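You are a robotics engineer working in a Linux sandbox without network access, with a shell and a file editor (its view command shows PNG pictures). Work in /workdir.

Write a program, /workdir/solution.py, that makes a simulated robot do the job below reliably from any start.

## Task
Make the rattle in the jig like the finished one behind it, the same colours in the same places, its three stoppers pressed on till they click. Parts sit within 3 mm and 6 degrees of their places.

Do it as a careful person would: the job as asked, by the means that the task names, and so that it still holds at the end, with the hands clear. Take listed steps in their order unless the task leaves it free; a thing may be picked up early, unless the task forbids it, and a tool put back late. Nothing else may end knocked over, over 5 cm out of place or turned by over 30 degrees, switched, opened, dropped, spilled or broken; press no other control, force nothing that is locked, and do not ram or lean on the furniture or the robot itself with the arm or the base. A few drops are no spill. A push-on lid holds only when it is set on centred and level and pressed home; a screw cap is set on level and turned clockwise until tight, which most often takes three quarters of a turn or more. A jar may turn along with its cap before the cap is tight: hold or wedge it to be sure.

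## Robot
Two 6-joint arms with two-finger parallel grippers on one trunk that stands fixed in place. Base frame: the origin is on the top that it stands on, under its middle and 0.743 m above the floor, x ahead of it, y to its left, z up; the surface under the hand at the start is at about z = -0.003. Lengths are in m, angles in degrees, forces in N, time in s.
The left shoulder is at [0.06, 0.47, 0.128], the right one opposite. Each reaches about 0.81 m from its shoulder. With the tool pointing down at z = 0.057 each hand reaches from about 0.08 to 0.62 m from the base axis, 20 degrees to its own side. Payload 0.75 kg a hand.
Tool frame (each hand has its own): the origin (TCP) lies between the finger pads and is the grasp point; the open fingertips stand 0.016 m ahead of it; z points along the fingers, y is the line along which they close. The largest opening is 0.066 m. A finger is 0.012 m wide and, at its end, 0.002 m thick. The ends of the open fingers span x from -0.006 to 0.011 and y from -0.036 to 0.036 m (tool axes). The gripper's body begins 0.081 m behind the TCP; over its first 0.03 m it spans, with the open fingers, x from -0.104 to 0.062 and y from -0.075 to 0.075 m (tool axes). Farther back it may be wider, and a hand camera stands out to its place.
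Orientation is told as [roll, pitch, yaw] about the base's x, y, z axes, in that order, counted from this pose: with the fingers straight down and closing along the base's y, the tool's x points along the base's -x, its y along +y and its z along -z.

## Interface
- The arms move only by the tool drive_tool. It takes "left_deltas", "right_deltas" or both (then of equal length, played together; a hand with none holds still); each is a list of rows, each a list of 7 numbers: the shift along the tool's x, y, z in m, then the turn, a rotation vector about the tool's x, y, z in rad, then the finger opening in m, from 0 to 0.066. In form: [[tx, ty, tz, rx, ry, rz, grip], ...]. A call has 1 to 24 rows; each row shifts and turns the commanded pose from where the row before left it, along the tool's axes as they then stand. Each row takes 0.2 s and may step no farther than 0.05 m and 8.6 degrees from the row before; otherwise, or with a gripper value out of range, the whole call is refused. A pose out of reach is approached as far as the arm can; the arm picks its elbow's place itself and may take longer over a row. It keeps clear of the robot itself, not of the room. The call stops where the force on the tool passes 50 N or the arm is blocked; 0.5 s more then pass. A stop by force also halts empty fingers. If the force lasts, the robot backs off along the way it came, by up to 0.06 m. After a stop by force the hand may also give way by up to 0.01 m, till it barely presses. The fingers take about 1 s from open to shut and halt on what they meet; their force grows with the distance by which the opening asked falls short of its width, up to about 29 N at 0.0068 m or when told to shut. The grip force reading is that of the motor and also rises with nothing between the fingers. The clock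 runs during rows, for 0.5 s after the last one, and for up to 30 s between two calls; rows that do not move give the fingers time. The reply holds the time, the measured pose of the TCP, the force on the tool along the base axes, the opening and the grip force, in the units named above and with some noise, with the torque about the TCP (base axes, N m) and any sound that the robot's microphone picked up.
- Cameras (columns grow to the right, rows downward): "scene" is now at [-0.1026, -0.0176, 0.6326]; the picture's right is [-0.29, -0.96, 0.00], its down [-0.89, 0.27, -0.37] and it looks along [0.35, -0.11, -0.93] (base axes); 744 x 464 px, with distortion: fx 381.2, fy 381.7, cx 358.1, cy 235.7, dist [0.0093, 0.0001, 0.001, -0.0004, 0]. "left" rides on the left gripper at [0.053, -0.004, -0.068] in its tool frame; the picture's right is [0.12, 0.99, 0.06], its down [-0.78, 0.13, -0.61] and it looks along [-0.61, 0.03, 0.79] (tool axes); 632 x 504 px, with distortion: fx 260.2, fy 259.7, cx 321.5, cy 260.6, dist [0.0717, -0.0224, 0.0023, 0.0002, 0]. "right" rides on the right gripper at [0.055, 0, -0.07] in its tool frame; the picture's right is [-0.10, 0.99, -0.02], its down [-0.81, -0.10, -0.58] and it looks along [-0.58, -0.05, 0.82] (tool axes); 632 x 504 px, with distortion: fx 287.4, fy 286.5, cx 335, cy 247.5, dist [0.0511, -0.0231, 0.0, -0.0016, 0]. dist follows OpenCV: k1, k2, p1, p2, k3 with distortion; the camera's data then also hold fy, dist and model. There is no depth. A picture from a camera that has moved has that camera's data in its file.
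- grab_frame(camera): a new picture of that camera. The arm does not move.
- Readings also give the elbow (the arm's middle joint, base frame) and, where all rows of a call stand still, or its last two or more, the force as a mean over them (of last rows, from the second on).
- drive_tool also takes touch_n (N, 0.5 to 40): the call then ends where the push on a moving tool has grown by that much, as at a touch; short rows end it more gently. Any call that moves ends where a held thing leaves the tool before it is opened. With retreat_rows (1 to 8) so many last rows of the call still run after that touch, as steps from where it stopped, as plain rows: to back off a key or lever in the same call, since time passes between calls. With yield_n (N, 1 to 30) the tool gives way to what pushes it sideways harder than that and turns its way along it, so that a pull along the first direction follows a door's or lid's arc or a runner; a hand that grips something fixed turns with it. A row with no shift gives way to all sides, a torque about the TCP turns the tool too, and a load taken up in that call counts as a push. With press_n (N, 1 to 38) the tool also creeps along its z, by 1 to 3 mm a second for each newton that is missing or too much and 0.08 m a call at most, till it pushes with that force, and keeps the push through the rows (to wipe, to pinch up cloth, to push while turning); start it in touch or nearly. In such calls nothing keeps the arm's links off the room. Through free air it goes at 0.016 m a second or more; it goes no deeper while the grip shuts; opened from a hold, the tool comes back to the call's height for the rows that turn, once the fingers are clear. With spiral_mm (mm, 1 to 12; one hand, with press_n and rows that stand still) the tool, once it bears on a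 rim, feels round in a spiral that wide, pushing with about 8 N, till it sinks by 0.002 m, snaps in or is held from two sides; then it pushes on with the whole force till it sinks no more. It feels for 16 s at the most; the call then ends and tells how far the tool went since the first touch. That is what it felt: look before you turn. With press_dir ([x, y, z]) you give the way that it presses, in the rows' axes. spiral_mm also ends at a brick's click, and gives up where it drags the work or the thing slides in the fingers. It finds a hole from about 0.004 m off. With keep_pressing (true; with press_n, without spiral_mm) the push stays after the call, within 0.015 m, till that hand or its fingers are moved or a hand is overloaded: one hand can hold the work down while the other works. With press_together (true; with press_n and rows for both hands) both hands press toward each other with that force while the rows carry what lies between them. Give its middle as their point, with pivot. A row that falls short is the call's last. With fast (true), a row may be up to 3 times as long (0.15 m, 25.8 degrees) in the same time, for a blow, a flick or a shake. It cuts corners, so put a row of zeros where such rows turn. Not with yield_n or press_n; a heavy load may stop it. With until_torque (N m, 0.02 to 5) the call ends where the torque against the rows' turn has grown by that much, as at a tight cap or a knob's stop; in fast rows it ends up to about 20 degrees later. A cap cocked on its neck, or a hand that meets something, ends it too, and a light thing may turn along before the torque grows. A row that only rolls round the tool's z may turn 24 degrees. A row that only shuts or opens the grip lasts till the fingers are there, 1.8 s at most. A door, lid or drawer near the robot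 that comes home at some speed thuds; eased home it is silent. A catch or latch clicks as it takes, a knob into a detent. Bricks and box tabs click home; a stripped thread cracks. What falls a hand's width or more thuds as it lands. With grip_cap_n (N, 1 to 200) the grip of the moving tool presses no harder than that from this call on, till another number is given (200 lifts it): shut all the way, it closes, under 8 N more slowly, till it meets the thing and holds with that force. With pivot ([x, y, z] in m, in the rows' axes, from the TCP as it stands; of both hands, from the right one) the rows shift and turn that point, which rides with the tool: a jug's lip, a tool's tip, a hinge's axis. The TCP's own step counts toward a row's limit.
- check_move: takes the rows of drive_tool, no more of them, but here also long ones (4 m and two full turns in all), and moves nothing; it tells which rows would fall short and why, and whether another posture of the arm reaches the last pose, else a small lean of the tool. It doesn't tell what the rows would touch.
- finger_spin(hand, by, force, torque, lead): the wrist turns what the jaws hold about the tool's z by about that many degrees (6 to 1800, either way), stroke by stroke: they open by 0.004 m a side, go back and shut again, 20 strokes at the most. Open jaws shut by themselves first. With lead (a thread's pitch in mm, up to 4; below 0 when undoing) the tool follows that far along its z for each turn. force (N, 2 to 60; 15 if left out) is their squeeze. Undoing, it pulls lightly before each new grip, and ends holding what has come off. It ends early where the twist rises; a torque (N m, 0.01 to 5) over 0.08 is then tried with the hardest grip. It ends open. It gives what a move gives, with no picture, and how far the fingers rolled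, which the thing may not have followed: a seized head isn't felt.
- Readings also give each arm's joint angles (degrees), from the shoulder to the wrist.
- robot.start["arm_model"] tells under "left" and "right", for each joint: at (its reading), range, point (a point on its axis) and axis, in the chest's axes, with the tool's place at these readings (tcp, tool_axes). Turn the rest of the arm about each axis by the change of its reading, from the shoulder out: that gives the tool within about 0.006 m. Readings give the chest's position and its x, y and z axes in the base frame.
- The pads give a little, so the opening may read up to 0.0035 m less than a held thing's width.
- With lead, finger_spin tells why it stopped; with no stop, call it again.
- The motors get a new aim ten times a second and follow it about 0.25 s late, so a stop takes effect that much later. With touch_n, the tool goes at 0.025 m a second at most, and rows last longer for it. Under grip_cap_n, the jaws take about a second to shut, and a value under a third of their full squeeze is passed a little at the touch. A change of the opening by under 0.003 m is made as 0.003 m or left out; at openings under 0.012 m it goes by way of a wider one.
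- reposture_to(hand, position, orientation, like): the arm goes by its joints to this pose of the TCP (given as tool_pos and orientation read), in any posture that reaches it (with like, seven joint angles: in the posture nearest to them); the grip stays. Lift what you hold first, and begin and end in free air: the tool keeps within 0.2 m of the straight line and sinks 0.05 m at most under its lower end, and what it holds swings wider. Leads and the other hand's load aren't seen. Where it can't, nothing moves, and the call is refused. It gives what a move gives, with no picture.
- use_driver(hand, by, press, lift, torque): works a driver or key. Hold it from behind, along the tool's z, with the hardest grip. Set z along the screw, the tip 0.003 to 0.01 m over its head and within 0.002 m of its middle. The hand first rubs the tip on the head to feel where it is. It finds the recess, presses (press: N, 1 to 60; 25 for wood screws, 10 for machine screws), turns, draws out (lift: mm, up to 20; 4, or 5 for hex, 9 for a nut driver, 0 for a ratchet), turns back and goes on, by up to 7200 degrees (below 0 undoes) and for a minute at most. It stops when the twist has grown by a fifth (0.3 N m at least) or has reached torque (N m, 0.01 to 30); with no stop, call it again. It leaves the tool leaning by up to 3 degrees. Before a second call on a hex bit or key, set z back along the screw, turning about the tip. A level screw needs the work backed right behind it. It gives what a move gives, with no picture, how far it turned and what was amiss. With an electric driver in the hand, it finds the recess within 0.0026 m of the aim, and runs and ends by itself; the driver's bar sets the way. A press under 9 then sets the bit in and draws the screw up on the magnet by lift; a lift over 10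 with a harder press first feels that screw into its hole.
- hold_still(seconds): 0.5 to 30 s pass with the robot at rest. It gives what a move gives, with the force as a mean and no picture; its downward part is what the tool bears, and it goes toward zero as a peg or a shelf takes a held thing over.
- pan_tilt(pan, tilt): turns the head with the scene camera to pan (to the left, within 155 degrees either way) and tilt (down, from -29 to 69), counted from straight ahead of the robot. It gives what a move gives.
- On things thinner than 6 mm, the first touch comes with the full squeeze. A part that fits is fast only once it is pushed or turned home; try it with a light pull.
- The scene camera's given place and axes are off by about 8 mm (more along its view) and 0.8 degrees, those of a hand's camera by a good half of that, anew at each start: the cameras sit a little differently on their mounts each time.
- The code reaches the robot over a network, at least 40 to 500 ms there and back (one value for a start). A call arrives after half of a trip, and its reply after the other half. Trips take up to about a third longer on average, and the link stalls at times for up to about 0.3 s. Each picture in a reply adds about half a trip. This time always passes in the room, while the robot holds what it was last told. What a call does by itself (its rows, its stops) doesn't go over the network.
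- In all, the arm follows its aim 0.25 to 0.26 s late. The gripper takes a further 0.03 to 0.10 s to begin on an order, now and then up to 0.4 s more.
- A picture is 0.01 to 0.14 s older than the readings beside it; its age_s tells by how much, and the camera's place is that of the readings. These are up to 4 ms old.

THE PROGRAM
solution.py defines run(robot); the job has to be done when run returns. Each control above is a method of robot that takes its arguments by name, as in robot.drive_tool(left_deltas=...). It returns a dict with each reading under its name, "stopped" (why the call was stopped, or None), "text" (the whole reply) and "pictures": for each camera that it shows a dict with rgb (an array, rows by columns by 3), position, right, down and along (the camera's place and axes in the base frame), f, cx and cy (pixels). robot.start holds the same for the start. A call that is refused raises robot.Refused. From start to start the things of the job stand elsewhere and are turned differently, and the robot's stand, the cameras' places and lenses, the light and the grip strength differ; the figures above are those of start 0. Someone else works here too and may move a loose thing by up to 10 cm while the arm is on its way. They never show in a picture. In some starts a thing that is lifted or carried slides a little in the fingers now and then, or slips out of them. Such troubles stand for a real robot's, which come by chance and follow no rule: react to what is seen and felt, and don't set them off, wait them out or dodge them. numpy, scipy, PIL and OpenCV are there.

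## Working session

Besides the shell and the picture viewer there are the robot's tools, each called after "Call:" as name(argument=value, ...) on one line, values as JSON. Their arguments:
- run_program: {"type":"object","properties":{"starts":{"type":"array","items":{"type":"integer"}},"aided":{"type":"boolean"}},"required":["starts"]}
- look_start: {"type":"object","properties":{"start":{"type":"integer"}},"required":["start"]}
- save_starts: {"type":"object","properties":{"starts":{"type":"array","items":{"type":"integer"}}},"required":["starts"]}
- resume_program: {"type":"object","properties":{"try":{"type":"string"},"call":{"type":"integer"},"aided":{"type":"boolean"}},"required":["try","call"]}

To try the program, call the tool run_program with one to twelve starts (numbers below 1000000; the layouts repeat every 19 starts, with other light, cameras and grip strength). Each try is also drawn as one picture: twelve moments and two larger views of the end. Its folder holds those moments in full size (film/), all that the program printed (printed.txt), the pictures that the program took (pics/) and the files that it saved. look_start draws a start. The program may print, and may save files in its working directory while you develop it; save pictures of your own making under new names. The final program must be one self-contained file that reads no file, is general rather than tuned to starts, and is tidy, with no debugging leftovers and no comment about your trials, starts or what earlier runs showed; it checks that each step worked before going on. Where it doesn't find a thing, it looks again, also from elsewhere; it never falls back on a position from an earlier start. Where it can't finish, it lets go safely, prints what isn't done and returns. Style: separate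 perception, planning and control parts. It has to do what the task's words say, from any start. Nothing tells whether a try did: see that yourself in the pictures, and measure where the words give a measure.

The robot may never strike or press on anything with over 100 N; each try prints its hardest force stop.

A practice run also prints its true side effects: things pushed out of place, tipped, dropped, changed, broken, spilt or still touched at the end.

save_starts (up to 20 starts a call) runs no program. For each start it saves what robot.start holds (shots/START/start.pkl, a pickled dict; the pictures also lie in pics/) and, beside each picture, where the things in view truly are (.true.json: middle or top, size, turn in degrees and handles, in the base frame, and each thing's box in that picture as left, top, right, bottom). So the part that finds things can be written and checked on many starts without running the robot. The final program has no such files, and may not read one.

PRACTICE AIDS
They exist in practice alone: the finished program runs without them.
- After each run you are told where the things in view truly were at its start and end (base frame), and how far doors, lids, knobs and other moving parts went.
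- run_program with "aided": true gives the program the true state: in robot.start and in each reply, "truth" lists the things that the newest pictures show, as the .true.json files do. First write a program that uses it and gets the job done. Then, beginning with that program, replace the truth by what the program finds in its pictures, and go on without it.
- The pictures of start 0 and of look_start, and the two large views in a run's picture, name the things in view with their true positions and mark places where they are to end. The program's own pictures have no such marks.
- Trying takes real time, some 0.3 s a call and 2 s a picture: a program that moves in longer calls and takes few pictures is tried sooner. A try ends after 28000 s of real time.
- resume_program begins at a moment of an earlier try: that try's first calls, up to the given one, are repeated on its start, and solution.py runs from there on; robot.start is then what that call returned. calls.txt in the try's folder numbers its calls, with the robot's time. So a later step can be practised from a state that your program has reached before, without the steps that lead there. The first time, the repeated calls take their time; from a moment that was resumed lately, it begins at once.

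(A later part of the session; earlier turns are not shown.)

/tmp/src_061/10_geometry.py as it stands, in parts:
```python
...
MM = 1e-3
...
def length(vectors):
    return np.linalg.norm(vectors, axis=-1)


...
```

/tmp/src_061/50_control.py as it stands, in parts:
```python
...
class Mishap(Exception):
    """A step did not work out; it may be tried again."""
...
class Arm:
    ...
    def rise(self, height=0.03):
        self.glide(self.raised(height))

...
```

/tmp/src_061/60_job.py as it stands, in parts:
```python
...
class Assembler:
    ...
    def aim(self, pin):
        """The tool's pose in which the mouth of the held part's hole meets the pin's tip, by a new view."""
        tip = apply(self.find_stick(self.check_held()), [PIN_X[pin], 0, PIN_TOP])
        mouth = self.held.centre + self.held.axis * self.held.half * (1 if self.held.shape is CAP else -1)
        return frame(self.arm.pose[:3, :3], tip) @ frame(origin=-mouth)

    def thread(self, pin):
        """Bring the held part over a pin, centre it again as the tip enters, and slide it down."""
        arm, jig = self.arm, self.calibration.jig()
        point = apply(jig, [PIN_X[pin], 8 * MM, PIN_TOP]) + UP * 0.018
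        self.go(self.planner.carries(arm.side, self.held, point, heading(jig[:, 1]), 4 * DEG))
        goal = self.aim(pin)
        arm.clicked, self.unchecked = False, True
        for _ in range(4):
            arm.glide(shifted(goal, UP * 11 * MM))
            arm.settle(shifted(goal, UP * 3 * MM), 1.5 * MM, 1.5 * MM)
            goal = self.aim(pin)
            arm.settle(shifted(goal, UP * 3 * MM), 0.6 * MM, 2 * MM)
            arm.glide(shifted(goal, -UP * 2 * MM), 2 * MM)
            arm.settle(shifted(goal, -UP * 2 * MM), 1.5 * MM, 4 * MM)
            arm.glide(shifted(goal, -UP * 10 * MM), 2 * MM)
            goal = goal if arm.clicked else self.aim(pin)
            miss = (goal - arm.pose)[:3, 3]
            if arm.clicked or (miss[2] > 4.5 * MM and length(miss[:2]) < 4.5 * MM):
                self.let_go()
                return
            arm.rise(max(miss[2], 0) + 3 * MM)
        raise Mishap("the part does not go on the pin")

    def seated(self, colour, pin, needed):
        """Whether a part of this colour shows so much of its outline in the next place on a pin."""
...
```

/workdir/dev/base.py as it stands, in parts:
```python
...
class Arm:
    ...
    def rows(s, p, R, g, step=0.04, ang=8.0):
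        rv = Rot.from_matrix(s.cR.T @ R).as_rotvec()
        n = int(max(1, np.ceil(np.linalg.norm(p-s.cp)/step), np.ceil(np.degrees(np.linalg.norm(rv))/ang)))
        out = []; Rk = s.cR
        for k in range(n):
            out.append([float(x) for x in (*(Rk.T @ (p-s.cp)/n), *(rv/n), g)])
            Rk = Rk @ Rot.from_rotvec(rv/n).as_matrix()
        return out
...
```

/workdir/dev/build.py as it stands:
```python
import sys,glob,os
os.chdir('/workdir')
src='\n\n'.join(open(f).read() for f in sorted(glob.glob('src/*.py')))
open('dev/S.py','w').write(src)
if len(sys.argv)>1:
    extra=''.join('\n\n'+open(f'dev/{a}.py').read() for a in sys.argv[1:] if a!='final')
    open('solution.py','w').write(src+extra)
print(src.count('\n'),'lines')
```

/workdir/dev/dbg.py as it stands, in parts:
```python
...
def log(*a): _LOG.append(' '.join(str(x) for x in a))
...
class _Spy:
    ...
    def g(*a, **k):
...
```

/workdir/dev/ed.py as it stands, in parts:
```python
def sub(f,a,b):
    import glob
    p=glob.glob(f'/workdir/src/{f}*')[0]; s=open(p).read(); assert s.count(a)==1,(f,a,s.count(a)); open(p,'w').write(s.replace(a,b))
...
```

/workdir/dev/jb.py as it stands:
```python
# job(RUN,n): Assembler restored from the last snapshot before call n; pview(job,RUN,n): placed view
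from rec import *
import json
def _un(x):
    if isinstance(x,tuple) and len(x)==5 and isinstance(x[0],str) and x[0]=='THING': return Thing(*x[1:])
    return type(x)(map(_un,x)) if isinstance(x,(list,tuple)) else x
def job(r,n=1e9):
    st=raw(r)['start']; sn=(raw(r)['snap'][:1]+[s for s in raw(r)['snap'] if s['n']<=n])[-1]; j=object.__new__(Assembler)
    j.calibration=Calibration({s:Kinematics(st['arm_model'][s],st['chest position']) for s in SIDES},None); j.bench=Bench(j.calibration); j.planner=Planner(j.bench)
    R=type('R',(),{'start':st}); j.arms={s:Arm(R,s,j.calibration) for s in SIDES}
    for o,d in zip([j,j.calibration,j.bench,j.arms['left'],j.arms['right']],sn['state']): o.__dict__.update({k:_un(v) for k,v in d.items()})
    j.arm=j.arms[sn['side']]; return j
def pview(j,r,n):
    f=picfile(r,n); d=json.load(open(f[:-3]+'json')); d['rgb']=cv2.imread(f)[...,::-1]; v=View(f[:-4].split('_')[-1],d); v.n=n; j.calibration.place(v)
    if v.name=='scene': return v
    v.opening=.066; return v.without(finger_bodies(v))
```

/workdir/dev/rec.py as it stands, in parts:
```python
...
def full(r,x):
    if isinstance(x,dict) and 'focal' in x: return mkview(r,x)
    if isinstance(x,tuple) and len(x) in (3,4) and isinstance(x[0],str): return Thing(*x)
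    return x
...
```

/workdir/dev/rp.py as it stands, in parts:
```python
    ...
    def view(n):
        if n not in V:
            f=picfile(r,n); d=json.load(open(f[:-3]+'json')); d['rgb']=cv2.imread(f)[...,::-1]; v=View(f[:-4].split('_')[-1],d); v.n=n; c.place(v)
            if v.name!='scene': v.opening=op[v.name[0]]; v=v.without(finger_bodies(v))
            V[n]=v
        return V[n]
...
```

View /workdir/dev/v.png

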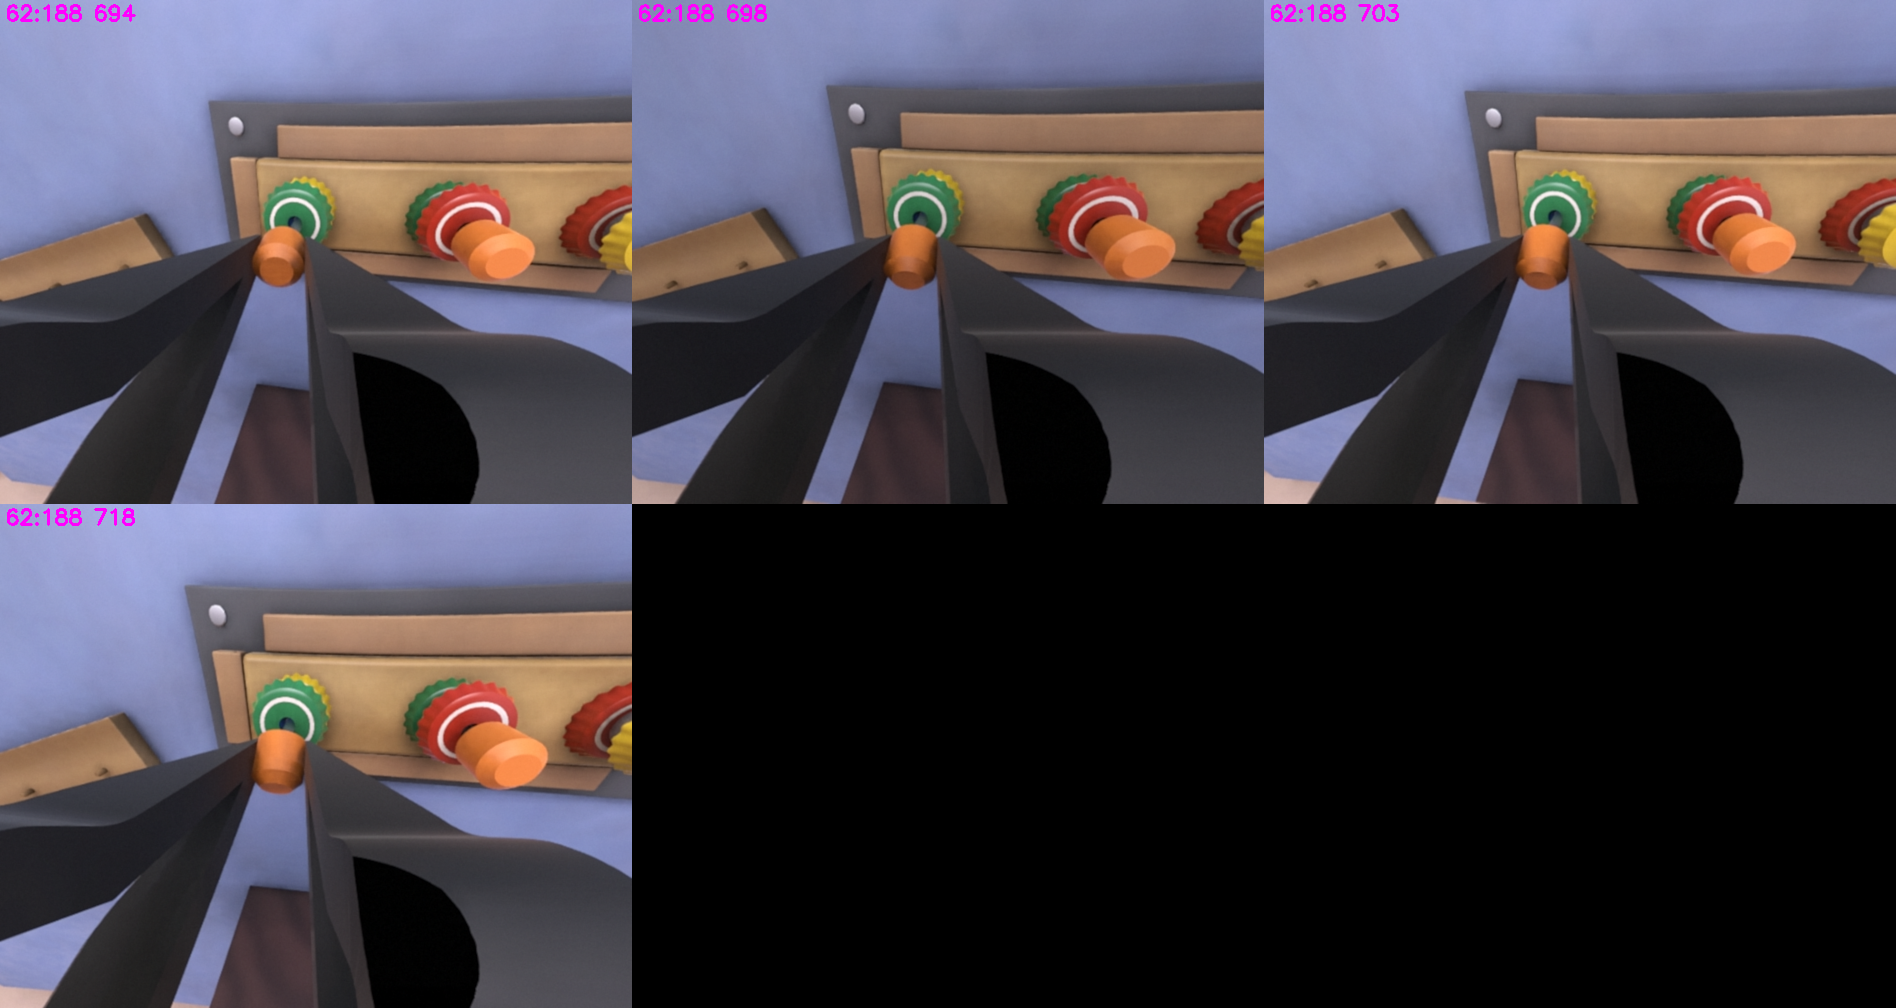

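```bash
cd /workdir/dev; cat cr.py | head -30; python3 cr.py 62:188:738@305,-214,62 62:188:741@305,-214,62 62:188:787@305,-214,62 62:188:790@305,-214,62 62:188:793@305,-214,62 62:188:760@305,-214,62 62:188:763@305,-214,62 62:188:766@305,-214,62
```

```text
# crops around a base-frame point or pixel: RUN:START:view@x,y,z(mm) or @u,v ; -> v.png
from jb import *
import sys
ims=[]
for a in sys.argv[1:]:
    a,p=a.split('@'); r,n=a.rsplit(':',1); m=picmap(r); n=min(m,key=lambda k:abs(k-int(n)-.1)); p=np.array(eval(p),float)
    im=cv2.imread(m[n])
    if len(p)==3: p=pview(job(r,max(n,60)),r,n).project(p/1e3)
    c=cv2.resize(cv2.getRectSubPix(im,(130,130),tuple(map(float,p))),None,fx=3,fy=3,interpolation=cv2.INTER_CUBIC)
    cv2.putText(c,f'{r} {n}',(5,20),0,.6,(255,0,255),2); ims.append(c)
cv2.imwrite('v.png',mont(ims,min(4,len(ims))))
```

View /workdir/dev/v.png

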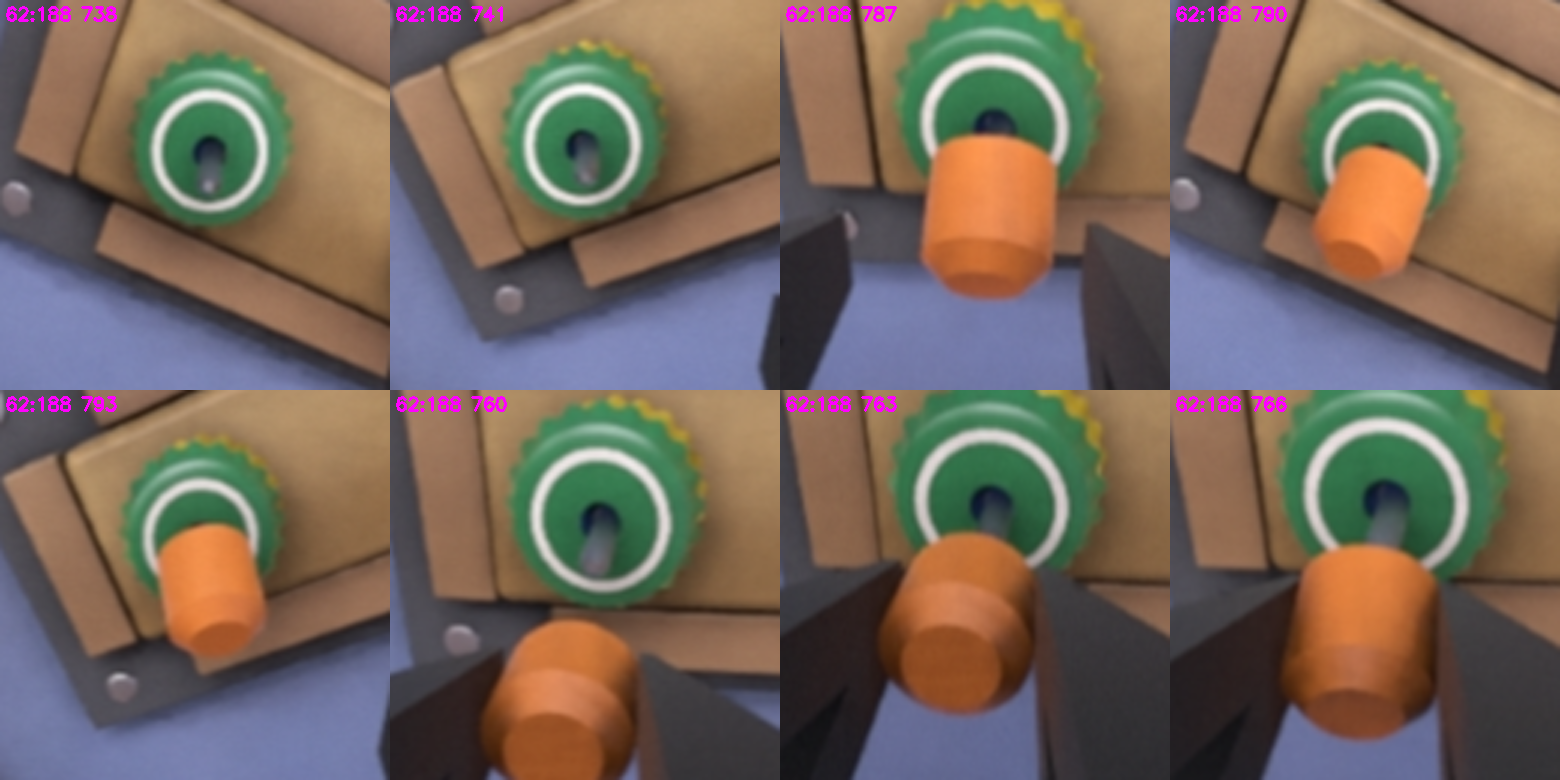

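```bash
cd /workdir/dev; cat th2.py; python3 th2.py 58,59,60,61,62 2>&1 | tail -40; cat ../src/50_control.py
```

```text
# error budget of threading, in hand frame (fwd, left)
import sys,re,glob,collections,numpy as np
np.set_printoptions(precision=2,suppress=True,linewidth=200)
C=collections.defaultdict(list); f=lambda s:np.array(s.split(),float)
for r in sys.argv[1:]:
  for d in sorted(glob.glob(f'/workdir/runs/{int(r):03d}_start*')):
    try: L=open(d+'/log.txt').read()
    except: continue
    for seg in L.split('>thread')[1:]:
        ok=re.split(r'>let_go|!! ',seg)[0]
        parts=re.split(r'aim-pose \[(.*?)\]',ok); col=re.search(r'held <(\w+)',ok)
        if not col or len(parts)<7: continue
        k={'orange':'stopper','red':'cap','green':'cap','yellow':'cap'}.get(col.group(1),'bead')
        yaw=np.radians(float(re.search(r'go -> .*?\]y(-?\d+)',ok).group(1))); R=np.array([[np.cos(yaw),np.sin(yaw),0],[-np.sin(yaw),np.cos(yaw),0],[0,0,1]])
        ms=re.findall(r'miss \[(.*?)\]',parts[4]); a2=f(parts[3])
        before=f(ms[-2]) if len(ms)>1 else -a2-[0,0,3]
        held=re.findall(r'held <\w+ \[(.*?)\] ax\[(.*?)\]',ok)
        row=np.r_[len(parts)==7,R@a2,R@before,R@f(ms[-1]),R@f(parts[5]),f(held[1][0])[[0,2]],f(held[1][1])[:2],(f(held[2][0])-f(held[1][0]))[[0,2]],(f(held[2][1])-f(held[1][1]))[0]]
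        C[k].append(row)
        if not row[0]: print(d[-11:],k,row[1:].round(1))
print('cols: aim2(3) before(3) endmiss(3) aim3(3) heldxz ax(2) dheld(3)')
for k,v in C.items():
    v=np.array(v); v=v[v[:,0]==1][:,1:]; print(k,len(v),'\n mean',v.mean(0),'\n std ',v.std(0))
Traceback (most recent call last):
  File "/workdir/dev/th2.py", line 6, in <module>
    for d in sorted(glob.glob(f'/workdir/runs/{int(r):03d}_start*')):
                                               ~~~^^^
ValueError: invalid literal for int() with base 10: '58,59,60,61,62'
# ======================================================================================
# Control
# ======================================================================================


class Mishap(Exception):
    """A step did not work out; it may be tried again."""


class NoWay(Mishap):
    """The arm cannot get to a place."""


def read_pose(reply, side):
    rotation = Rotation.from_euler("xyz", reply[f"{side}_orientation"], degrees=True).as_matrix()
    return frame(rotation @ FINGERS_DOWN, reply[f"{side}_tool_pos"])


class Arm:
    """Moves one hand to true poses, allowing for the joints' offsets and their friction."""

    PLAY = np.radians([0.12, 0.27, 0.32, 0.1, 0.14, 0.1])  # how far a moving joint trails its command
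    PLAY_BY_REACH = np.radians([0, 1.55, 0, 0, 0, 0])
    SAG = np.radians([0, 0, 0.33, 0, 0, 0])  # how far a joint gives way under the arm's weight
    SAG_BY_REACH = np.radians([0, 2.75, 0, 0, 0, 0])
    STIFFNESS = np.array([100, 290, 250, 80, 50, 10])  # N m per radian
    HIGH_ENOUGH = 0.22

    def __init__(self, robot, side, calibration):
        self.robot, self.side, self.calibration = robot, side, calibration
        self.kinematics = calibration.kinematics[side]
        self.reply = robot.start
        self.command = read_pose(self.reply, side)
        self.width = min(self.opening, MAX_OPENING)
        self.lag = np.zeros(6)
        self.closed = self.clicked = False

    @property
    def opening(self):
        return self.reply[f"{self.side}_opening"]

    @property
    def gripping(self):
        return self.opening > self.width + 2 * MM

    @property
    def push(self):
        return self.reply[f"{self.side}_ft_force"][2]

    @property
    def joints(self):
        return self.kinematics.inverse(read_pose(self.reply, self.side))

    @property
    def pose(self):
        return self.kinematics.forward(self.joints + self.calibration.offsets(self.side))

    @property
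    def bias(self):
        """How far each joint is off its command, beyond what its play and its sag explain."""
        return wrap(self.kinematics.inverse(self.command) - self.joints - self.lag + self.sag(self.pose))

    def reach(self, pose):
        return length((pose[:3, 3] - self.kinematics.shoulder)[:2])

    def sag(self, pose):
        return self.SAG + self.SAG_BY_REACH * self.reach(pose)

    def anchor(self):
        """Command the present pose outright, so that it is known where the rows count from."""
        command = self.kinematics.forward(self.joints + self.lag - self.sag(self.pose))
        orientation = Rotation.from_matrix(command[:3, :3] @ FINGERS_DOWN.T).as_euler("xyz", degrees=True)
        with contextlib.suppress(self.robot.Refused):
            self.reply = self.robot.reposture_to(hand=self.side, position=command[:3, 3].tolist(),
                                                 orientation=orientation.tolist(),
                                                 like=self.reply[f"{self.side}_joint angles"])
            self.command = command

    def drive(self, commands, **options):
        """Send commanded poses as rows, cut into steps that the robot accepts."""
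        poses = [self.command]
        for command in commands:
            step = invert(poses[-1]) @ command
            count = int(max(length(step[:3, 3]) / 0.048, length(turn_vector(step[:3, :3])) / (8.4 * DEG))) + 1
            poses += [blend(poses[-1], command, (k + 1) / count) for k in range(count)]
        steps = [invert(before) @ after for before, after in zip(poses, poses[1:])]
        rows = [np.r_[step[:3, 3], turn_vector(step[:3, :3]), self.width].tolist() for step in steps]
        self.command = poses[-1]
        for first in range(0, len(rows), 24):
            self.reply = self.robot.drive_tool(**{f"{self.side}_deltas": rows[first:first + 24]}, **options)
            self.clicked |= any(sound in str(self.reply.get("heard")) for sound in ("snap", "click"))
            trouble = self.reply["stopped"] or next((key for key in self.reply if "out of reach" in key), None)
            if trouble:
                self.command, self.lag = read_pose(self.reply, self.side), np.zeros(6)
                raise (Mishap if self.reply["stopped"] else NoWay)(trouble)

    def follow(self, path):
        """Pass through true poses; each joint's command leads it by its play."""
        joints, bias, commands = self.joints, np.clip(self.bias, -4 * DEG, 4 * DEG), []
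        for pose in path:
            target = self.kinematics.inverse(pose) - self.calibration.offsets(self.side)
            play = self.PLAY + self.PLAY_BY_REACH * self.reach(pose)
            self.lag = np.clip(self.lag + 8 * (target - joints), -play, play)
            lead = bias + self.lag - self.sag(pose)
            commands.append(self.kinematics.forward(self.kinematics.confined(target + lead)))
            joints = target
        self.drive(commands)

    def glide(self, goal, step=8 * MM):
        """Go straight to a pose in steps of the given length."""
        start = self.pose
        count = int(length((goal - start)[:3, 3]) / step) + 1
        self.follow([blend(start, goal, (k + 1) / count) for k in range(count)])

    def travel(self, path, goal):
        """Follow a long path through free air, then come down on the goal."""
        if abs(self.bias).max() > 1.3 * DEG:  # the robot may have cut rows short without telling
            self.anchor()
        self.follow(path)
        self.glide(goal, 15 * MM)

    def settle(self, goal, sideways=0.8 * MM, upward=1.0 * MM):
        """Correct the pose till the fingertips are where the goal has them; the wrist does the last bit."""
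        for _ in range(8):
            pose = self.pose
            miss = apply(goal, PAD) - apply(pose, PAD)
            if miss[2] < 0 and self.push > 15:
                break
            if abs(miss[2]) > upward or length(miss[:2]) > max(3 * MM, sideways):
                self.follow([goal])
            elif length(miss[:2]) > sideways:
                wrist = apply(pose, -self.kinematics.links[2] * UP)
                lever = apply(pose, PAD) - wrist
                self.follow([frame(turn_between(lever, lever + miss * [1, 1, 0]), wrist) @ shifted(pose, -wrist)])
            else:
                break

    def set_width(self, width, squeeze=200):
        """Move the fingers and wait till they are there or have met something."""
        self.closed = width <= self.width if self.closed else width < self.width
        self.width = float(np.clip(width, 0, MAX_OPENING))
        for _ in range(6):
            before = self.opening
            self.drive([self.command] * 3, grip_cap_n=squeeze)
            if min(abs(self.opening - before), abs(self.opening - self.width)) < 1 * MM:
                break

    def raised(self, height, way=UP):
        return shifted(self.pose, way * np.clip(self.HIGH_ENOUGH - self.pose[2, 3], 0, height))

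    def rise(self, height=0.03):
        self.glide(self.raised(height))

    @contextlib.contextmanager
    def pressing(self, hardest):
        """Push straight down, ever harder, till there is a click or the push is so hard; ease off afterwards.

        Each joint is wound up by the torque that the push asks of it, so that the fingertips do not drag.
        """
        start, joints = self.kinematics.inverse(self.command), self.kinematics.inverse(self.pose)
        levers = np.array([(apply(self.pose, TIP) - apply(self.kinematics.forward(joints + step), TIP))[2] / 1e-5
                           for step in 1e-5 * np.eye(6)])
        for force in np.arange(4, 64, 4):
            if self.clicked or self.push > hardest:
                break
            self.drive([self.kinematics.forward(start + force * levers / self.STIFFNESS)])
        try:
            yield
        finally:
            self.drive([blend(self.command, self.kinematics.forward(start), share) for share in (0.25, 0.5, 0.75, 1)])

    def look(self):
        """A new view of the hand's camera, with the fingers hidden."""
        view = View(self.side, self.robot.grab_frame(camera=self.side)["pictures"][self.side])
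        view.opening = self.opening
        self.calibration.place(view)
        return view.without(finger_bodies(view))
```

```bash
cd /workdir/dev; cat > t114.py <<'E'
# stopper threading: attempts and geometry
import sys,re,glob,collections,numpy as np
np.set_printoptions(precision=1,suppress=True,linewidth=200)
f=lambda s:np.array(s.split(),float); n=collections.Counter(); rows=[]
for r in sys.argv[1].split(','):
  for d in sorted(glob.glob(f'/workdir/runs/{int(r):03d}_start*')):
    try: L=open(d+'/log.txt').read()
    except: continue
    for seg in L.split('>thread')[1:]:
        ok=re.split(r'>seated|!! ',seg)[0]
        col=re.search(r'held <(\w+)',ok)
        if not col: continue
        k={'orange':'stopper','red':'cap','green':'cap','yellow':'cap'}.get(col.group(1),'bead')
        aims=re.findall(r'aim-pose \[(.*?)\]',ok); tries=len(aims)//2
        n[k,tries]+=1
        if k=='stopper' and len(aims)>=3:
            held=re.findall(r'held <\w+ \[(.*?)\] ax\[(.*?)\] q([\d.]+)',ok); s=re.findall(r' s(\d\.\d+)',ok)[0]
            v=re.findall(r'learn_from_jig view(\d+)',ok)
            row=np.r_[float(s),f(held[1][0]),f(held[1][1])[:2],f(aims[1]),f(aims[2]),f(held[2][0])-f(held[1][0])]
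            rows.append(np.r_[tries,row])
            if tries>1: print(d[-12:],'pin',seg[1],tries,v[1:3],s,row[1:])
print(sorted(n.items()))
R=np.array(rows); g=R[R[:,0]==1][:,2:]; np.set_printoptions(precision=2); print(g.mean(0)); print(g.std(0)); print(g.min(0)); print(g.max(0))
E
python3 t114.py 47,48,49,52,53,58,59,60,61,62
```

```text
/047_start92 pin   2 [] 1.063 [ 3.8 -0.2 10.6 -0.5 -0.8  0.   0.4 -2.1  0.1 -0.6  3.1  0.  -0.1 -0.1]
049_start144 pin   2 [] 1.022 [ 2.5  0.  11.5 -0.6 -0.7  0.6  0.7 -2.3 -0.  -0.8  2.5  0.1  0.  -0.1]
/049_start93 pin   2 [] 1.080 [ 2.6 -0.3 11.6 -0.4  0.1  0.5 -1.2 -3.1 -1.3 -0.2  3.3  0.8 -0.2 -1. ]
052_start146 pin   2 [] 1.029 [ 1.8 -0.1  8.8 -1.1 -0.1  1.6  1.4 -3.8 -2.  -4.4 -0.3  0.3  0.  -1.1]
052_start148 pin   2 [] 0.936 [ 4.1  0.  11.9 -1.7  0.4  0.7 -0.1 -3.2 -0.7 -1.5  0.5  0.  -0.   0. ]
053_start157 pin   2 [] 1.000 [ 2.7 -0.  11.7 -0.3 -0.1  1.7 -0.1 -3.4 -3.7 -2.6 -0.7  0.4 -0.1 -0.2]
058_start323 pin   4 [] 1.013 [ 4.8  0.7 10.6 -2.5 -6.3  2.4 -0.  -4.  -5.1 -2.4 -0.9 -0.6 -1.1 -0.4]
062_start188 pin   4 [] 1.080 [ 2.5 -0.2  9.4  0.1 -1.8 -0.3  1.  -2.2 -2.4 -0.9  1.   0.6 -0.2 -1.6]
062_start188 pin   3 [] 1.080 [ 2.3 -0.1  9.8 -1.3 -0.8 -0.  -0.1 -3.1 -3.5 -0.3  1.1  0.6 -0.2 -1.6]
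[(('bead', 1), 209), (('bead', 2), 4), (('cap', 1), 423), (('stopper', 0), 2), (('stopper', 1), 196), (('stopper', 2), 6), (('stopper', 3), 1), (('stopper', 4), 2)]
[ 2.53 -0.04 10.93 -0.68 -0.04  0.32 -0.05 -3.19  0.05 -0.3   6.94  0.01 -0.02 -0.03]
[0.72 0.14 1.16 1.41 0.93 0.65 0.61 0.89 0.54 0.47 0.59 0.11 0.1  0.16]
[ 0.2 -0.4  8.7 -4.2 -3.6 -1.6 -1.8 -5.3 -1.8 -1.7  5.4 -0.4 -1.  -1.2]
[ 4.6  1.  16.9  7.6  4.7  2.   1.4 -1.2  1.6  1.   8.7  0.7  0.2  0.5]
```

```bash
cd /workdir/dev; cat > t115.py <<'E'
# after-entry miss per start
import sys,re,glob,collections,numpy as np
np.set_printoptions(precision=1,suppress=True,linewidth=200)
f=lambda s:np.array(s.split(),float); A=[]
for r in sys.argv[1].split(','):
  for d in sorted(glob.glob(f'/workdir/runs/{int(r):03d}_start*')):
    try: L=open(d+'/log.txt').read()
    except: continue
    a=np.full((2,3,3),np.nan); bad=[]
    for seg in L.split('>thread')[1:]:
        ok=re.split(r'>seated|!! ',seg)[0]
        col=re.search(r'held <(\w+)',ok)
        if not col: continue
        k={'orange':1,'red':2,'green':2,'yellow':2}.get(col.group(1),0)
        aims=re.findall(r'aim-pose \[(.*?)\]',ok); pin=int(seg.split()[0])
        if k<2 and len(aims)==3: a[k,pin]=f(aims[2])
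        elif k<2 and len(aims)>3: bad.append((k,pin,len(aims)//2))
    A.append(a)
    if bad: print(d[-12:],bad,'x',a[...,0].ravel(),'y',a[...,1].ravel(),'z',a[1,:,2])
A=np.array(A); np.set_printoptions(precision=2)
for ax in range(2):
    X=A[...,ax].reshape(len(A),6); X=X[np.isfinite(X).all(1)]; print(len(X),X.mean(0),X.std(0)); print(np.corrcoef(X.T))
E
python3 t115.py 47,48,49,52,53,58,59,60,61,62
```

```text
/047_start87 [(0, 1, 2)] x [ 0.9  nan  1.   0.5  0.3 -1.4] y [-0.4  nan -1.1 -0.3 -0.1 -1. ] z [6.  6.7 8. ]
/047_start92 [(1, 0, 2)] x [ 1.8 -0.5  0.6  nan  0.4  0.5] y [ 0.3 -0.1  0.7  nan -0.5 -0.1] z [nan 7.1 8.3]
049_start142 [(0, 2, 2)] x [ 0.8  0.2  nan -0.4 -0.5 -0.2] y [ 0.4 -0.2  nan  0.7 -0.5 -0.8] z [6.3 6.3 6.5]
049_start144 [(1, 0, 2)] x [ 0.7  0.8 -0.8  nan -0.1  0.4] y [ 0.  -0.7  0.3  nan  0.1 -0.4] z [nan 7.1 6.8]
/049_start93 [(1, 1, 2)] x [ 0.6  0.1  0.5 -0.4  nan  0.2] y [-1.1 -0.2 -0.5  0.3  nan -0.4] z [8.7 nan 8.1]
/049_start99 [(0, 0, 2)] x [ nan  1.1 -0.9 -0.1  0.   1. ] y [ nan  0.6  0.4 -0.2 -0.7 -0.6] z [6.3 6.4 6.2]
052_start146 [(1, 1, 2)] x [ 0.5 -0.3 -0.4 -1.   nan -0.2] y [-0.5 -0.  -0.2  0.5  nan -0.5] z [7.  nan 7.2]
052_start148 [(1, 1, 2)] x [0.6 0.5 0.3 0.3 nan 0.6] y [ 0.2  0.1  0.5 -0.9  nan -0.2] z [6.7 nan 6.5]
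053_start157 [(1, 2, 2)] x [0.1 1.  1.  0.  1.4 nan] y [-0.1 -0.9  0.  -0.3 -0.2  nan] z [7.3 6.7 nan]
058_start156 [(0, 1, 2)] x [0.3 nan 0.6 nan nan nan] y [1.1 nan 0.  nan nan nan] z [nan nan nan]
058_start323 [(1, 0, 4)] x [ 0.9 -0.7  1.   1.6  0.1  nan] y [-0.4  0.  -0.3  0.3 -0.5  nan] z [6.3 6.2 nan]
062_start188 [(1, 2, 4), (1, 2, 3)] x [1.  0.3 0.2 0.  0.4 nan] y [-0.5  0.8 -0.2  0.2 -0.9  nan] z [8.1 7.6 nan]
41 [0.5  0.25 0.06 0.02 0.1  0.08] [0.49 0.57 0.59 0.38 0.43 0.63]
[[1.   0.33 0.12 0.1  0.44 0.22]
 [0.33 1.   0.28 0.34 0.26 0.37]
 [0.12 0.28 1.   0.24 0.4  0.5 ]
 [0.1  0.34 0.24 1.   0.42 0.21]
 [0.44 0.26 0.4  0.42 1.   0.32]
 [0.22 0.37 0.5  0.21 0.32 1.  ]]
41 [ 0.01  0.05 -0.1  -0.23 -0.36 -0.36] [0.52 0.55 0.71 0.38 0.49 0.54]
[[ 1.    0.13  0.15  0.21 -0.15  0.18]
 [ 0.13  1.   -0.26  0.13  0.07 -0.2 ]
 [ 0.15 -0.26  1.    0.09 -0.01  0.38]
 [ 0.21  0.13  0.09  1.    0.02  0.28]
 [-0.15  0.07 -0.01  0.02  1.    0.18]
 [ 0.18 -0.2   0.38  0.28  0.18  1.  ]]
```

```bash
cd /workdir/dev; cat res.py | head -40; python3 - <<'E'
from ed import *
sub('60',"""        goal = self.aim(pin)
        arm.clicked, self.unchecked = False, True
""","""        goal, grasped = self.aim(pin), self.held
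        arm.clicked, self.unchecked = False, True
""")
sub('60',"""            arm.rise(max(miss[2], 0) + 3 * MM)
""","""            arm.rise(max(miss[2], 0) + 3 * MM)
            if length(self.held.centre - grasped.centre) > 1.2 * MM:
                raise Mishap("the pin has pushed the part askew in the fingers")
""")
E
grep -n "grasped" ../src/60_job.py; python3 lg.py 62:188 666 680 | cut -c1-150 | head -40
```

```text
# build solution.py that resumes from a 'mount' snapshot: res.py RUN first_call [parts]
import sys,pickle,base64,subprocess,zlib
a,b=sys.argv[1].split(':'); n=int(sys.argv[2]); parts=int(sys.argv[3]) if len(sys.argv)>3 else 1
snap=next(s for s in pickle.load(open(f'/workdir/runs/{int(a):03d}_start{b}/rec.pkl','rb'))['snap'] if s['name']=='mount' and s['n']>=n)
subprocess.run(['python3','/workdir/dev/build.py','dbg'])
open('/workdir/solution.py','a').write(f'''
import base64, zlib
_S = pickle.loads(zlib.decompress(base64.b64decode({base64.b64encode(zlib.compress(pickle.dumps(snap)))!r})))
_ST = pickle.loads(zlib.decompress(base64.b64decode({base64.b64encode(zlib.compress(pickle.dumps(pickle.load(open(f'/workdir/runs/{int(a):03d}_start{b}/rec.pkl','rb'))['start'])))!r})))
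def _ainit(self, robot):
    kinematics = {{side: Kinematics(_ST["arm_model"][side], _ST["chest position"]) for side in SIDES}}
    self.robot = robot; self.calibration = Calibration(kinematics, None); self.bench = Bench(self.calibration); self.planner = Planner(self.bench)
    robot.start = _ST; self.arms = {{side: Arm(robot, side, self.calibration) for side in SIDES}}; _JOB.append(self); _restore(self, _S)
Assembler.__init__ = _ainit
def _assemble(self):
    todo = [(l, p) for l, p in itertools.product(range(4), range(3)) if self.calibration.filled[p] <= l][:{parts}]
    for layer, pin in todo:
        self.insist("part failed", self.mount, self.pattern[pin][layer], pin, times=20); self.bench.missing = None
        if LAYERS[layer] is STOPPER: self.insist("no click", self.press_home, pin, times=6)
Assembler.assemble = _assemble
''')
print('resume at call',snap['n'],snap['args'])
346:        goal, grasped = self.aim(pin), self.held
362:            if length(self.held.centre - grasped.centre) > 1.2 * MM:
#666 t896 r n1 [323.7 31.3 74.6] [2.2, 0.7, 64.9] F [3.4, 6.6, 5.1] w66.0>66.0/0.1
go -> [326.5 31.7 74.8]y66t[0. 0.] 0.0s
inspect -> [] 2.2s
>survey 0 60
travel bias*10 [1.4 -3.4 12.5 -1.3 -6.5 1.6]
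#668 t903 r n21 [257.4 -461.5 233.7] [1.9, 0.7, -1.3] F [10.1, 1.1, 5.1] w66.0>66.0/0.0
#669 t904 r n1 [259.4 -465.9 238.6] [2.3, 0.7, -0.8] F [-8.2, 1.5, -8.0] w66.0>66.0/0.1
go -> [262.8 -470. 239.4]y0t[0. 0.] 0.2s
>head_view 0 60
head_view -> view671 0.0s
learn_from_jig view671 -> [294.4 -96.1 -6.3]y-85t[0. -0.] 237/258 wob[ -0.6 -0. -0.1 0.5 1.2 0.4] tab-6.1 s1.080 0.1s
fit_thing view671 <wood [283.8 204.7 -6.1] ax[0. 0. 57.3] q0.91> 137/150 sw-1.09 0.0s
fit_thing view671 <wood [427.4 -400.5 -6.1] ax[0. 0. 57.3] q0.88> 132/150 sw0.22 0.0s
find_boards view671 -> True 0.8s
survey -> True 2.1s
>inspect [410. -462. 7.9]
travel bias*10 [-1.7 5.2 -9. -3.3 5.2 -1.]
#672 t910 r n9 [417.3 -427.2 74.9] [1.9, 0.1, 34.1] F [-12.8, -2.2, 0.3] w66.0>66.0/0.0
#673 t911 r n1 [415.3 -430.4 76.] [1.8, -0.4, 34.2] F [13.6, 2.7, -0.2] w66.0>66.0/0.0
go -> [415. -432.5 75.1]y36t[0. 0.] 0.0s
travel bias*10 [-3.3 -8.5 8.4 -1.3 -1.2 -3.]
#675 t913 r n6 [445.8 -478.6 75.6] [1.8, -0.7, 33.9] F [-14.3, 0.9, -1.8] w66.0>66.0/0.0
#676 t914 r n1 [447.7 -478.5 76.4] [1.9, -0.5, 34.3] F [-11.9, -0.6, -0.4] w66.0>66.0/0.1
go -> [450.5 -480.9 75.1]y36t[0. 0.] 0.0s
fit_thing view674 <wood [425.7 -386.4 -6.2] ax[0. -0. 57.3] q0.98> 114/116 sw-0.67 0.1s
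locate_part view674 orange [410. -446. 7.9] -> <orange [405.8 -446. 15.3] ax[0.5 -0.2 57.3] q0.93> 60/64 sw0.12 0.0s
fit_thing view677 <orange [405.7 -445.8 16.9] ax[0.5 0. 57.3] q0.98> 63/64 sw0.09 0.0s
inspect -> [<orange [405.7 -445.8 16.9] ax[0.5 0. 57.3] q2.94>] 1.2s
find -> <orange [405.7 -445.8 16.9] ax[0.5 0. 57.3] q4.00> 5.5s
>pick <orange [405.7 -445.8 16.9] ax[0.5 0. 57.3] q4.00>
>approach <orange [405.7 -445.8 16.9] ax[0.5 0. 57.3] q4.00>
travel bias*10 [-0. -1.6 -1.2 -1.9 1.2 -0.9]
#678 t919 r n12 [404.1 -439.8 69.6] [0.5, -1.7, 92.8] F [14.4, -0.1, -0.8] w31.3>30.9/0.0
#679 t920 r n2 [403.1 -440.1 52.] [0.6, -1.6, 92.5] F [1.2, 1.7, 5.8] w31.3>30.9/0.2
go -> [405.5 -443. 49.7]y-265t[0. 0.] 0.0s
approach -> <grasp [405.5 -443. 27.7]y-265t[0. 0.] w31 c-0.0> 0.6s
fit_thing view680 <orange [405.3 -446. 16.7] ax[0.6 0.1 57.3] q1.00> 64/64 sw0.04 0.0s
```

```bash
cd /workdir/dev; python3 res.py 62:188 738
```

```text
1973 lines
resume at call 741 ('orange', 2)
```

Call:
resume_program(try="062_start188", call=741)

```text
start 188: the program ran to its end; ended at 1633 s after 495 calls; force stops 0; side effects: none; picture: runs/063_start188/film.png
truly, at the start (base frame, m): red bottle top middle [0.279, 0.281, 0.021], turned 133.0 degrees; white bead middle [0.47, -0.37, 0.016], turned 32.0 degrees; yellow bottle top middle [0.309, 0.224, 0.021], turned 111.0 degrees; green bottle top middle [0.244, 0.191, 0.021], turned -50.0 degrees; black bead middle [0.206, -0.144, 0.003], turned -58.0 degrees; red bottle top middle [0.339, 0.162, 0.021], turned 101.0 degrees; yellow bottle top middle [0.215, 0.252, 0.021], turned -94.0 degrees; blue bead middle [0.328, -0.26, 0.014], turned 80.0 degrees; green bottle top middle [0.276, 0.132, 0.021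], turned -65.0 degrees; stopper middle [0.441, -0.321, 0.016], turned 161.0 degrees; stopper middle [0.404, -0.444, 0.016], turned -118.0 degrees; stopper middle [0.502, -0.431, 0.016], turned -55.0 degrees; finished rattle middle [0.519, -0.072, 0.103], turned -85.0 degrees; rattle stick middle [0.29, -0.091, 0.034], turned -85.0 degrees; bottle top board middle [0.277, 0.207, 0.008], turned -64.0 degrees; bead board middle [0.424, -0.385, 0.004], turned -66.0 degrees
truly, at the end (base frame, m): red bottle top middle [0.292, -0.139, 0.041], turned -9.0 degrees; yellow bottle top middle [0.287, -0.069, 0.041], turned -28.0 degrees; green bottle top middle [0.298, -0.208, 0.041], turned 113.0 degrees; black bead middle [0.293, -0.139, 0.034], turned -99.0 degrees; red bottle top middle [0.286, -0.07, 0.022], turned -12.0 degrees; yellow bottle top middle [0.298, -0.209, 0.022], turned 149.0 degrees; blue bead middle [0.298, -0.208, 0.034], turned -27.0 degrees; green bottle top middle [0.292, -0.139, 0.022], turned -176.0 degrees; stopper middle [0.293, -0.139, 0.062], turned 178.0 degrees; stopper middle [0.144, -0.119, 0.003], turned 83.0 degrees; stopper middle [0.287, -0.069, 0.062], turned -54.0 degrees; bead board middle [0.424, -0.385, 0.004], turned -66.0 degrees; bottle top board middle [0.276, 0.209, 0.008], turned -64.0 degrees; rattle stick middle [0.289, -0.091, 0.034], turned -85.0 degrees
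Not done: part failed. The three pins hold [4, 4, 3] of their 4 parts each.
calls 1236 cpu 44 filled [4, 4, 3] 767thread 820thread 864thread 912thread 975thread 1019thread 1077thread 1134thread 1177thread 1220thread
```

```bash
cd /workdir/dev; d=$(ls -d ../runs/*start188 | tail -1); echo $d; grep -n "aim-pose\|!!\|^held\|seated\|press_home" $d/log.txt | cut -c1-120 | head -70
```

```text
../runs/063_start188
68:      aim-pose [ -6.4  -0.9 -17.8]
82:      aim-pose [-0.2 -0.4 -3.8]
96:      aim-pose [-2.4 -0.5  1.2]
100:!! thread Mishap('the pin has pushed the part askew in the fingers')
122: >seated  orange 2 0.7
149: seated -> False  0.6s
236:      aim-pose [ -4.9  -0.8 -18.5]
250:      aim-pose [ 0.2 -0.7 -4.2]
276:      aim-pose [-2.4 -0.3  0.6]
280:!! thread Mishap('the pin has pushed the part askew in the fingers')
302: >seated  orange 2 0.7
329: seated -> False  0.7s
398:      aim-pose [ -5.5  -2.4 -18.5]
418:      aim-pose [-1.   0.6 -2.4]
434:      aim-pose [-1.3 -1.7  0.7]
438:!! thread Mishap('the pin has pushed the part askew in the fingers')
460: >seated  orange 2 0.7
485: seated -> False  1.6s
557:      aim-pose [ -4.9  -2.1 -18.1]
571:      aim-pose [-0.3 -0.5 -4. ]
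599:      aim-pose [-2.7 -0.6  2. ]
603:!! thread Mishap('the pin has pushed the part askew in the fingers')
625: >seated  orange 2 0.7
652: seated -> False  0.7s
757:      aim-pose [ -6.3  -1.2 -17.9]
771:      aim-pose [ 0.6 -1.  -3.1]
791:      aim-pose [-1.9 -1.2  0.1]
807:      aim-pose [-0.3 -0.4 -4.3]
823:      aim-pose [-2.6 -0.4  3. ]
827:!! thread Mishap('the pin has pushed the part askew in the fingers')
849: >seated  orange 2 0.7
874: seated -> False  1.0s
946:      aim-pose [ -5.2  -1.1 -18.3]
962:      aim-pose [ 0.8 -0.2 -1.7]
980:      aim-pose [-1.6 -0.7  0.5]
984:!! thread Mishap('the pin has pushed the part askew in the fingers')
1006: >seated  orange 2 0.7
1033: seated -> False  0.5s
1135:      aim-pose [ -4.9  -0.6 -16.5]
1157:      aim-pose [-0.8 -0.4 -3.9]
1175:      aim-pose [-2.9 -0.   2.2]
1179:!! thread Mishap('the pin has pushed the part askew in the fingers')
1203: >seated  orange 2 0.7
1230: seated -> False  0.5s
1321:      aim-pose [ -5.8  -1.  -18.3]
1335:      aim-pose [-0.3  1.2 -2.3]
1365:      aim-pose [-3.  -0.4  1.5]
1369:!! thread Mishap('the pin has pushed the part askew in the fingers')
1395: >seated  orange 2 0.7
1420: seated -> False  1.2s
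1489:      aim-pose [ -4.2  -1.1 -20. ]
1505:      aim-pose [-0.1 -0.  -1.8]
1521:      aim-pose [-2.  -0.   0.9]
1525:!! thread Mishap('the pin has pushed the part askew in the fingers')
1547: >seated  orange 2 0.7
1574: seated -> False  0.6s
1649:      aim-pose [ -4.7   0.6 -16.6]
1665:      aim-pose [ 0.3  0.6 -2.2]
1683:      aim-pose [-2.4 -1.   0.8]
1687:!! thread Mishap('the pin has pushed the part askew in the fingers')
1709: >seated  orange 2 0.7
1736: seated -> False  0.6s
```

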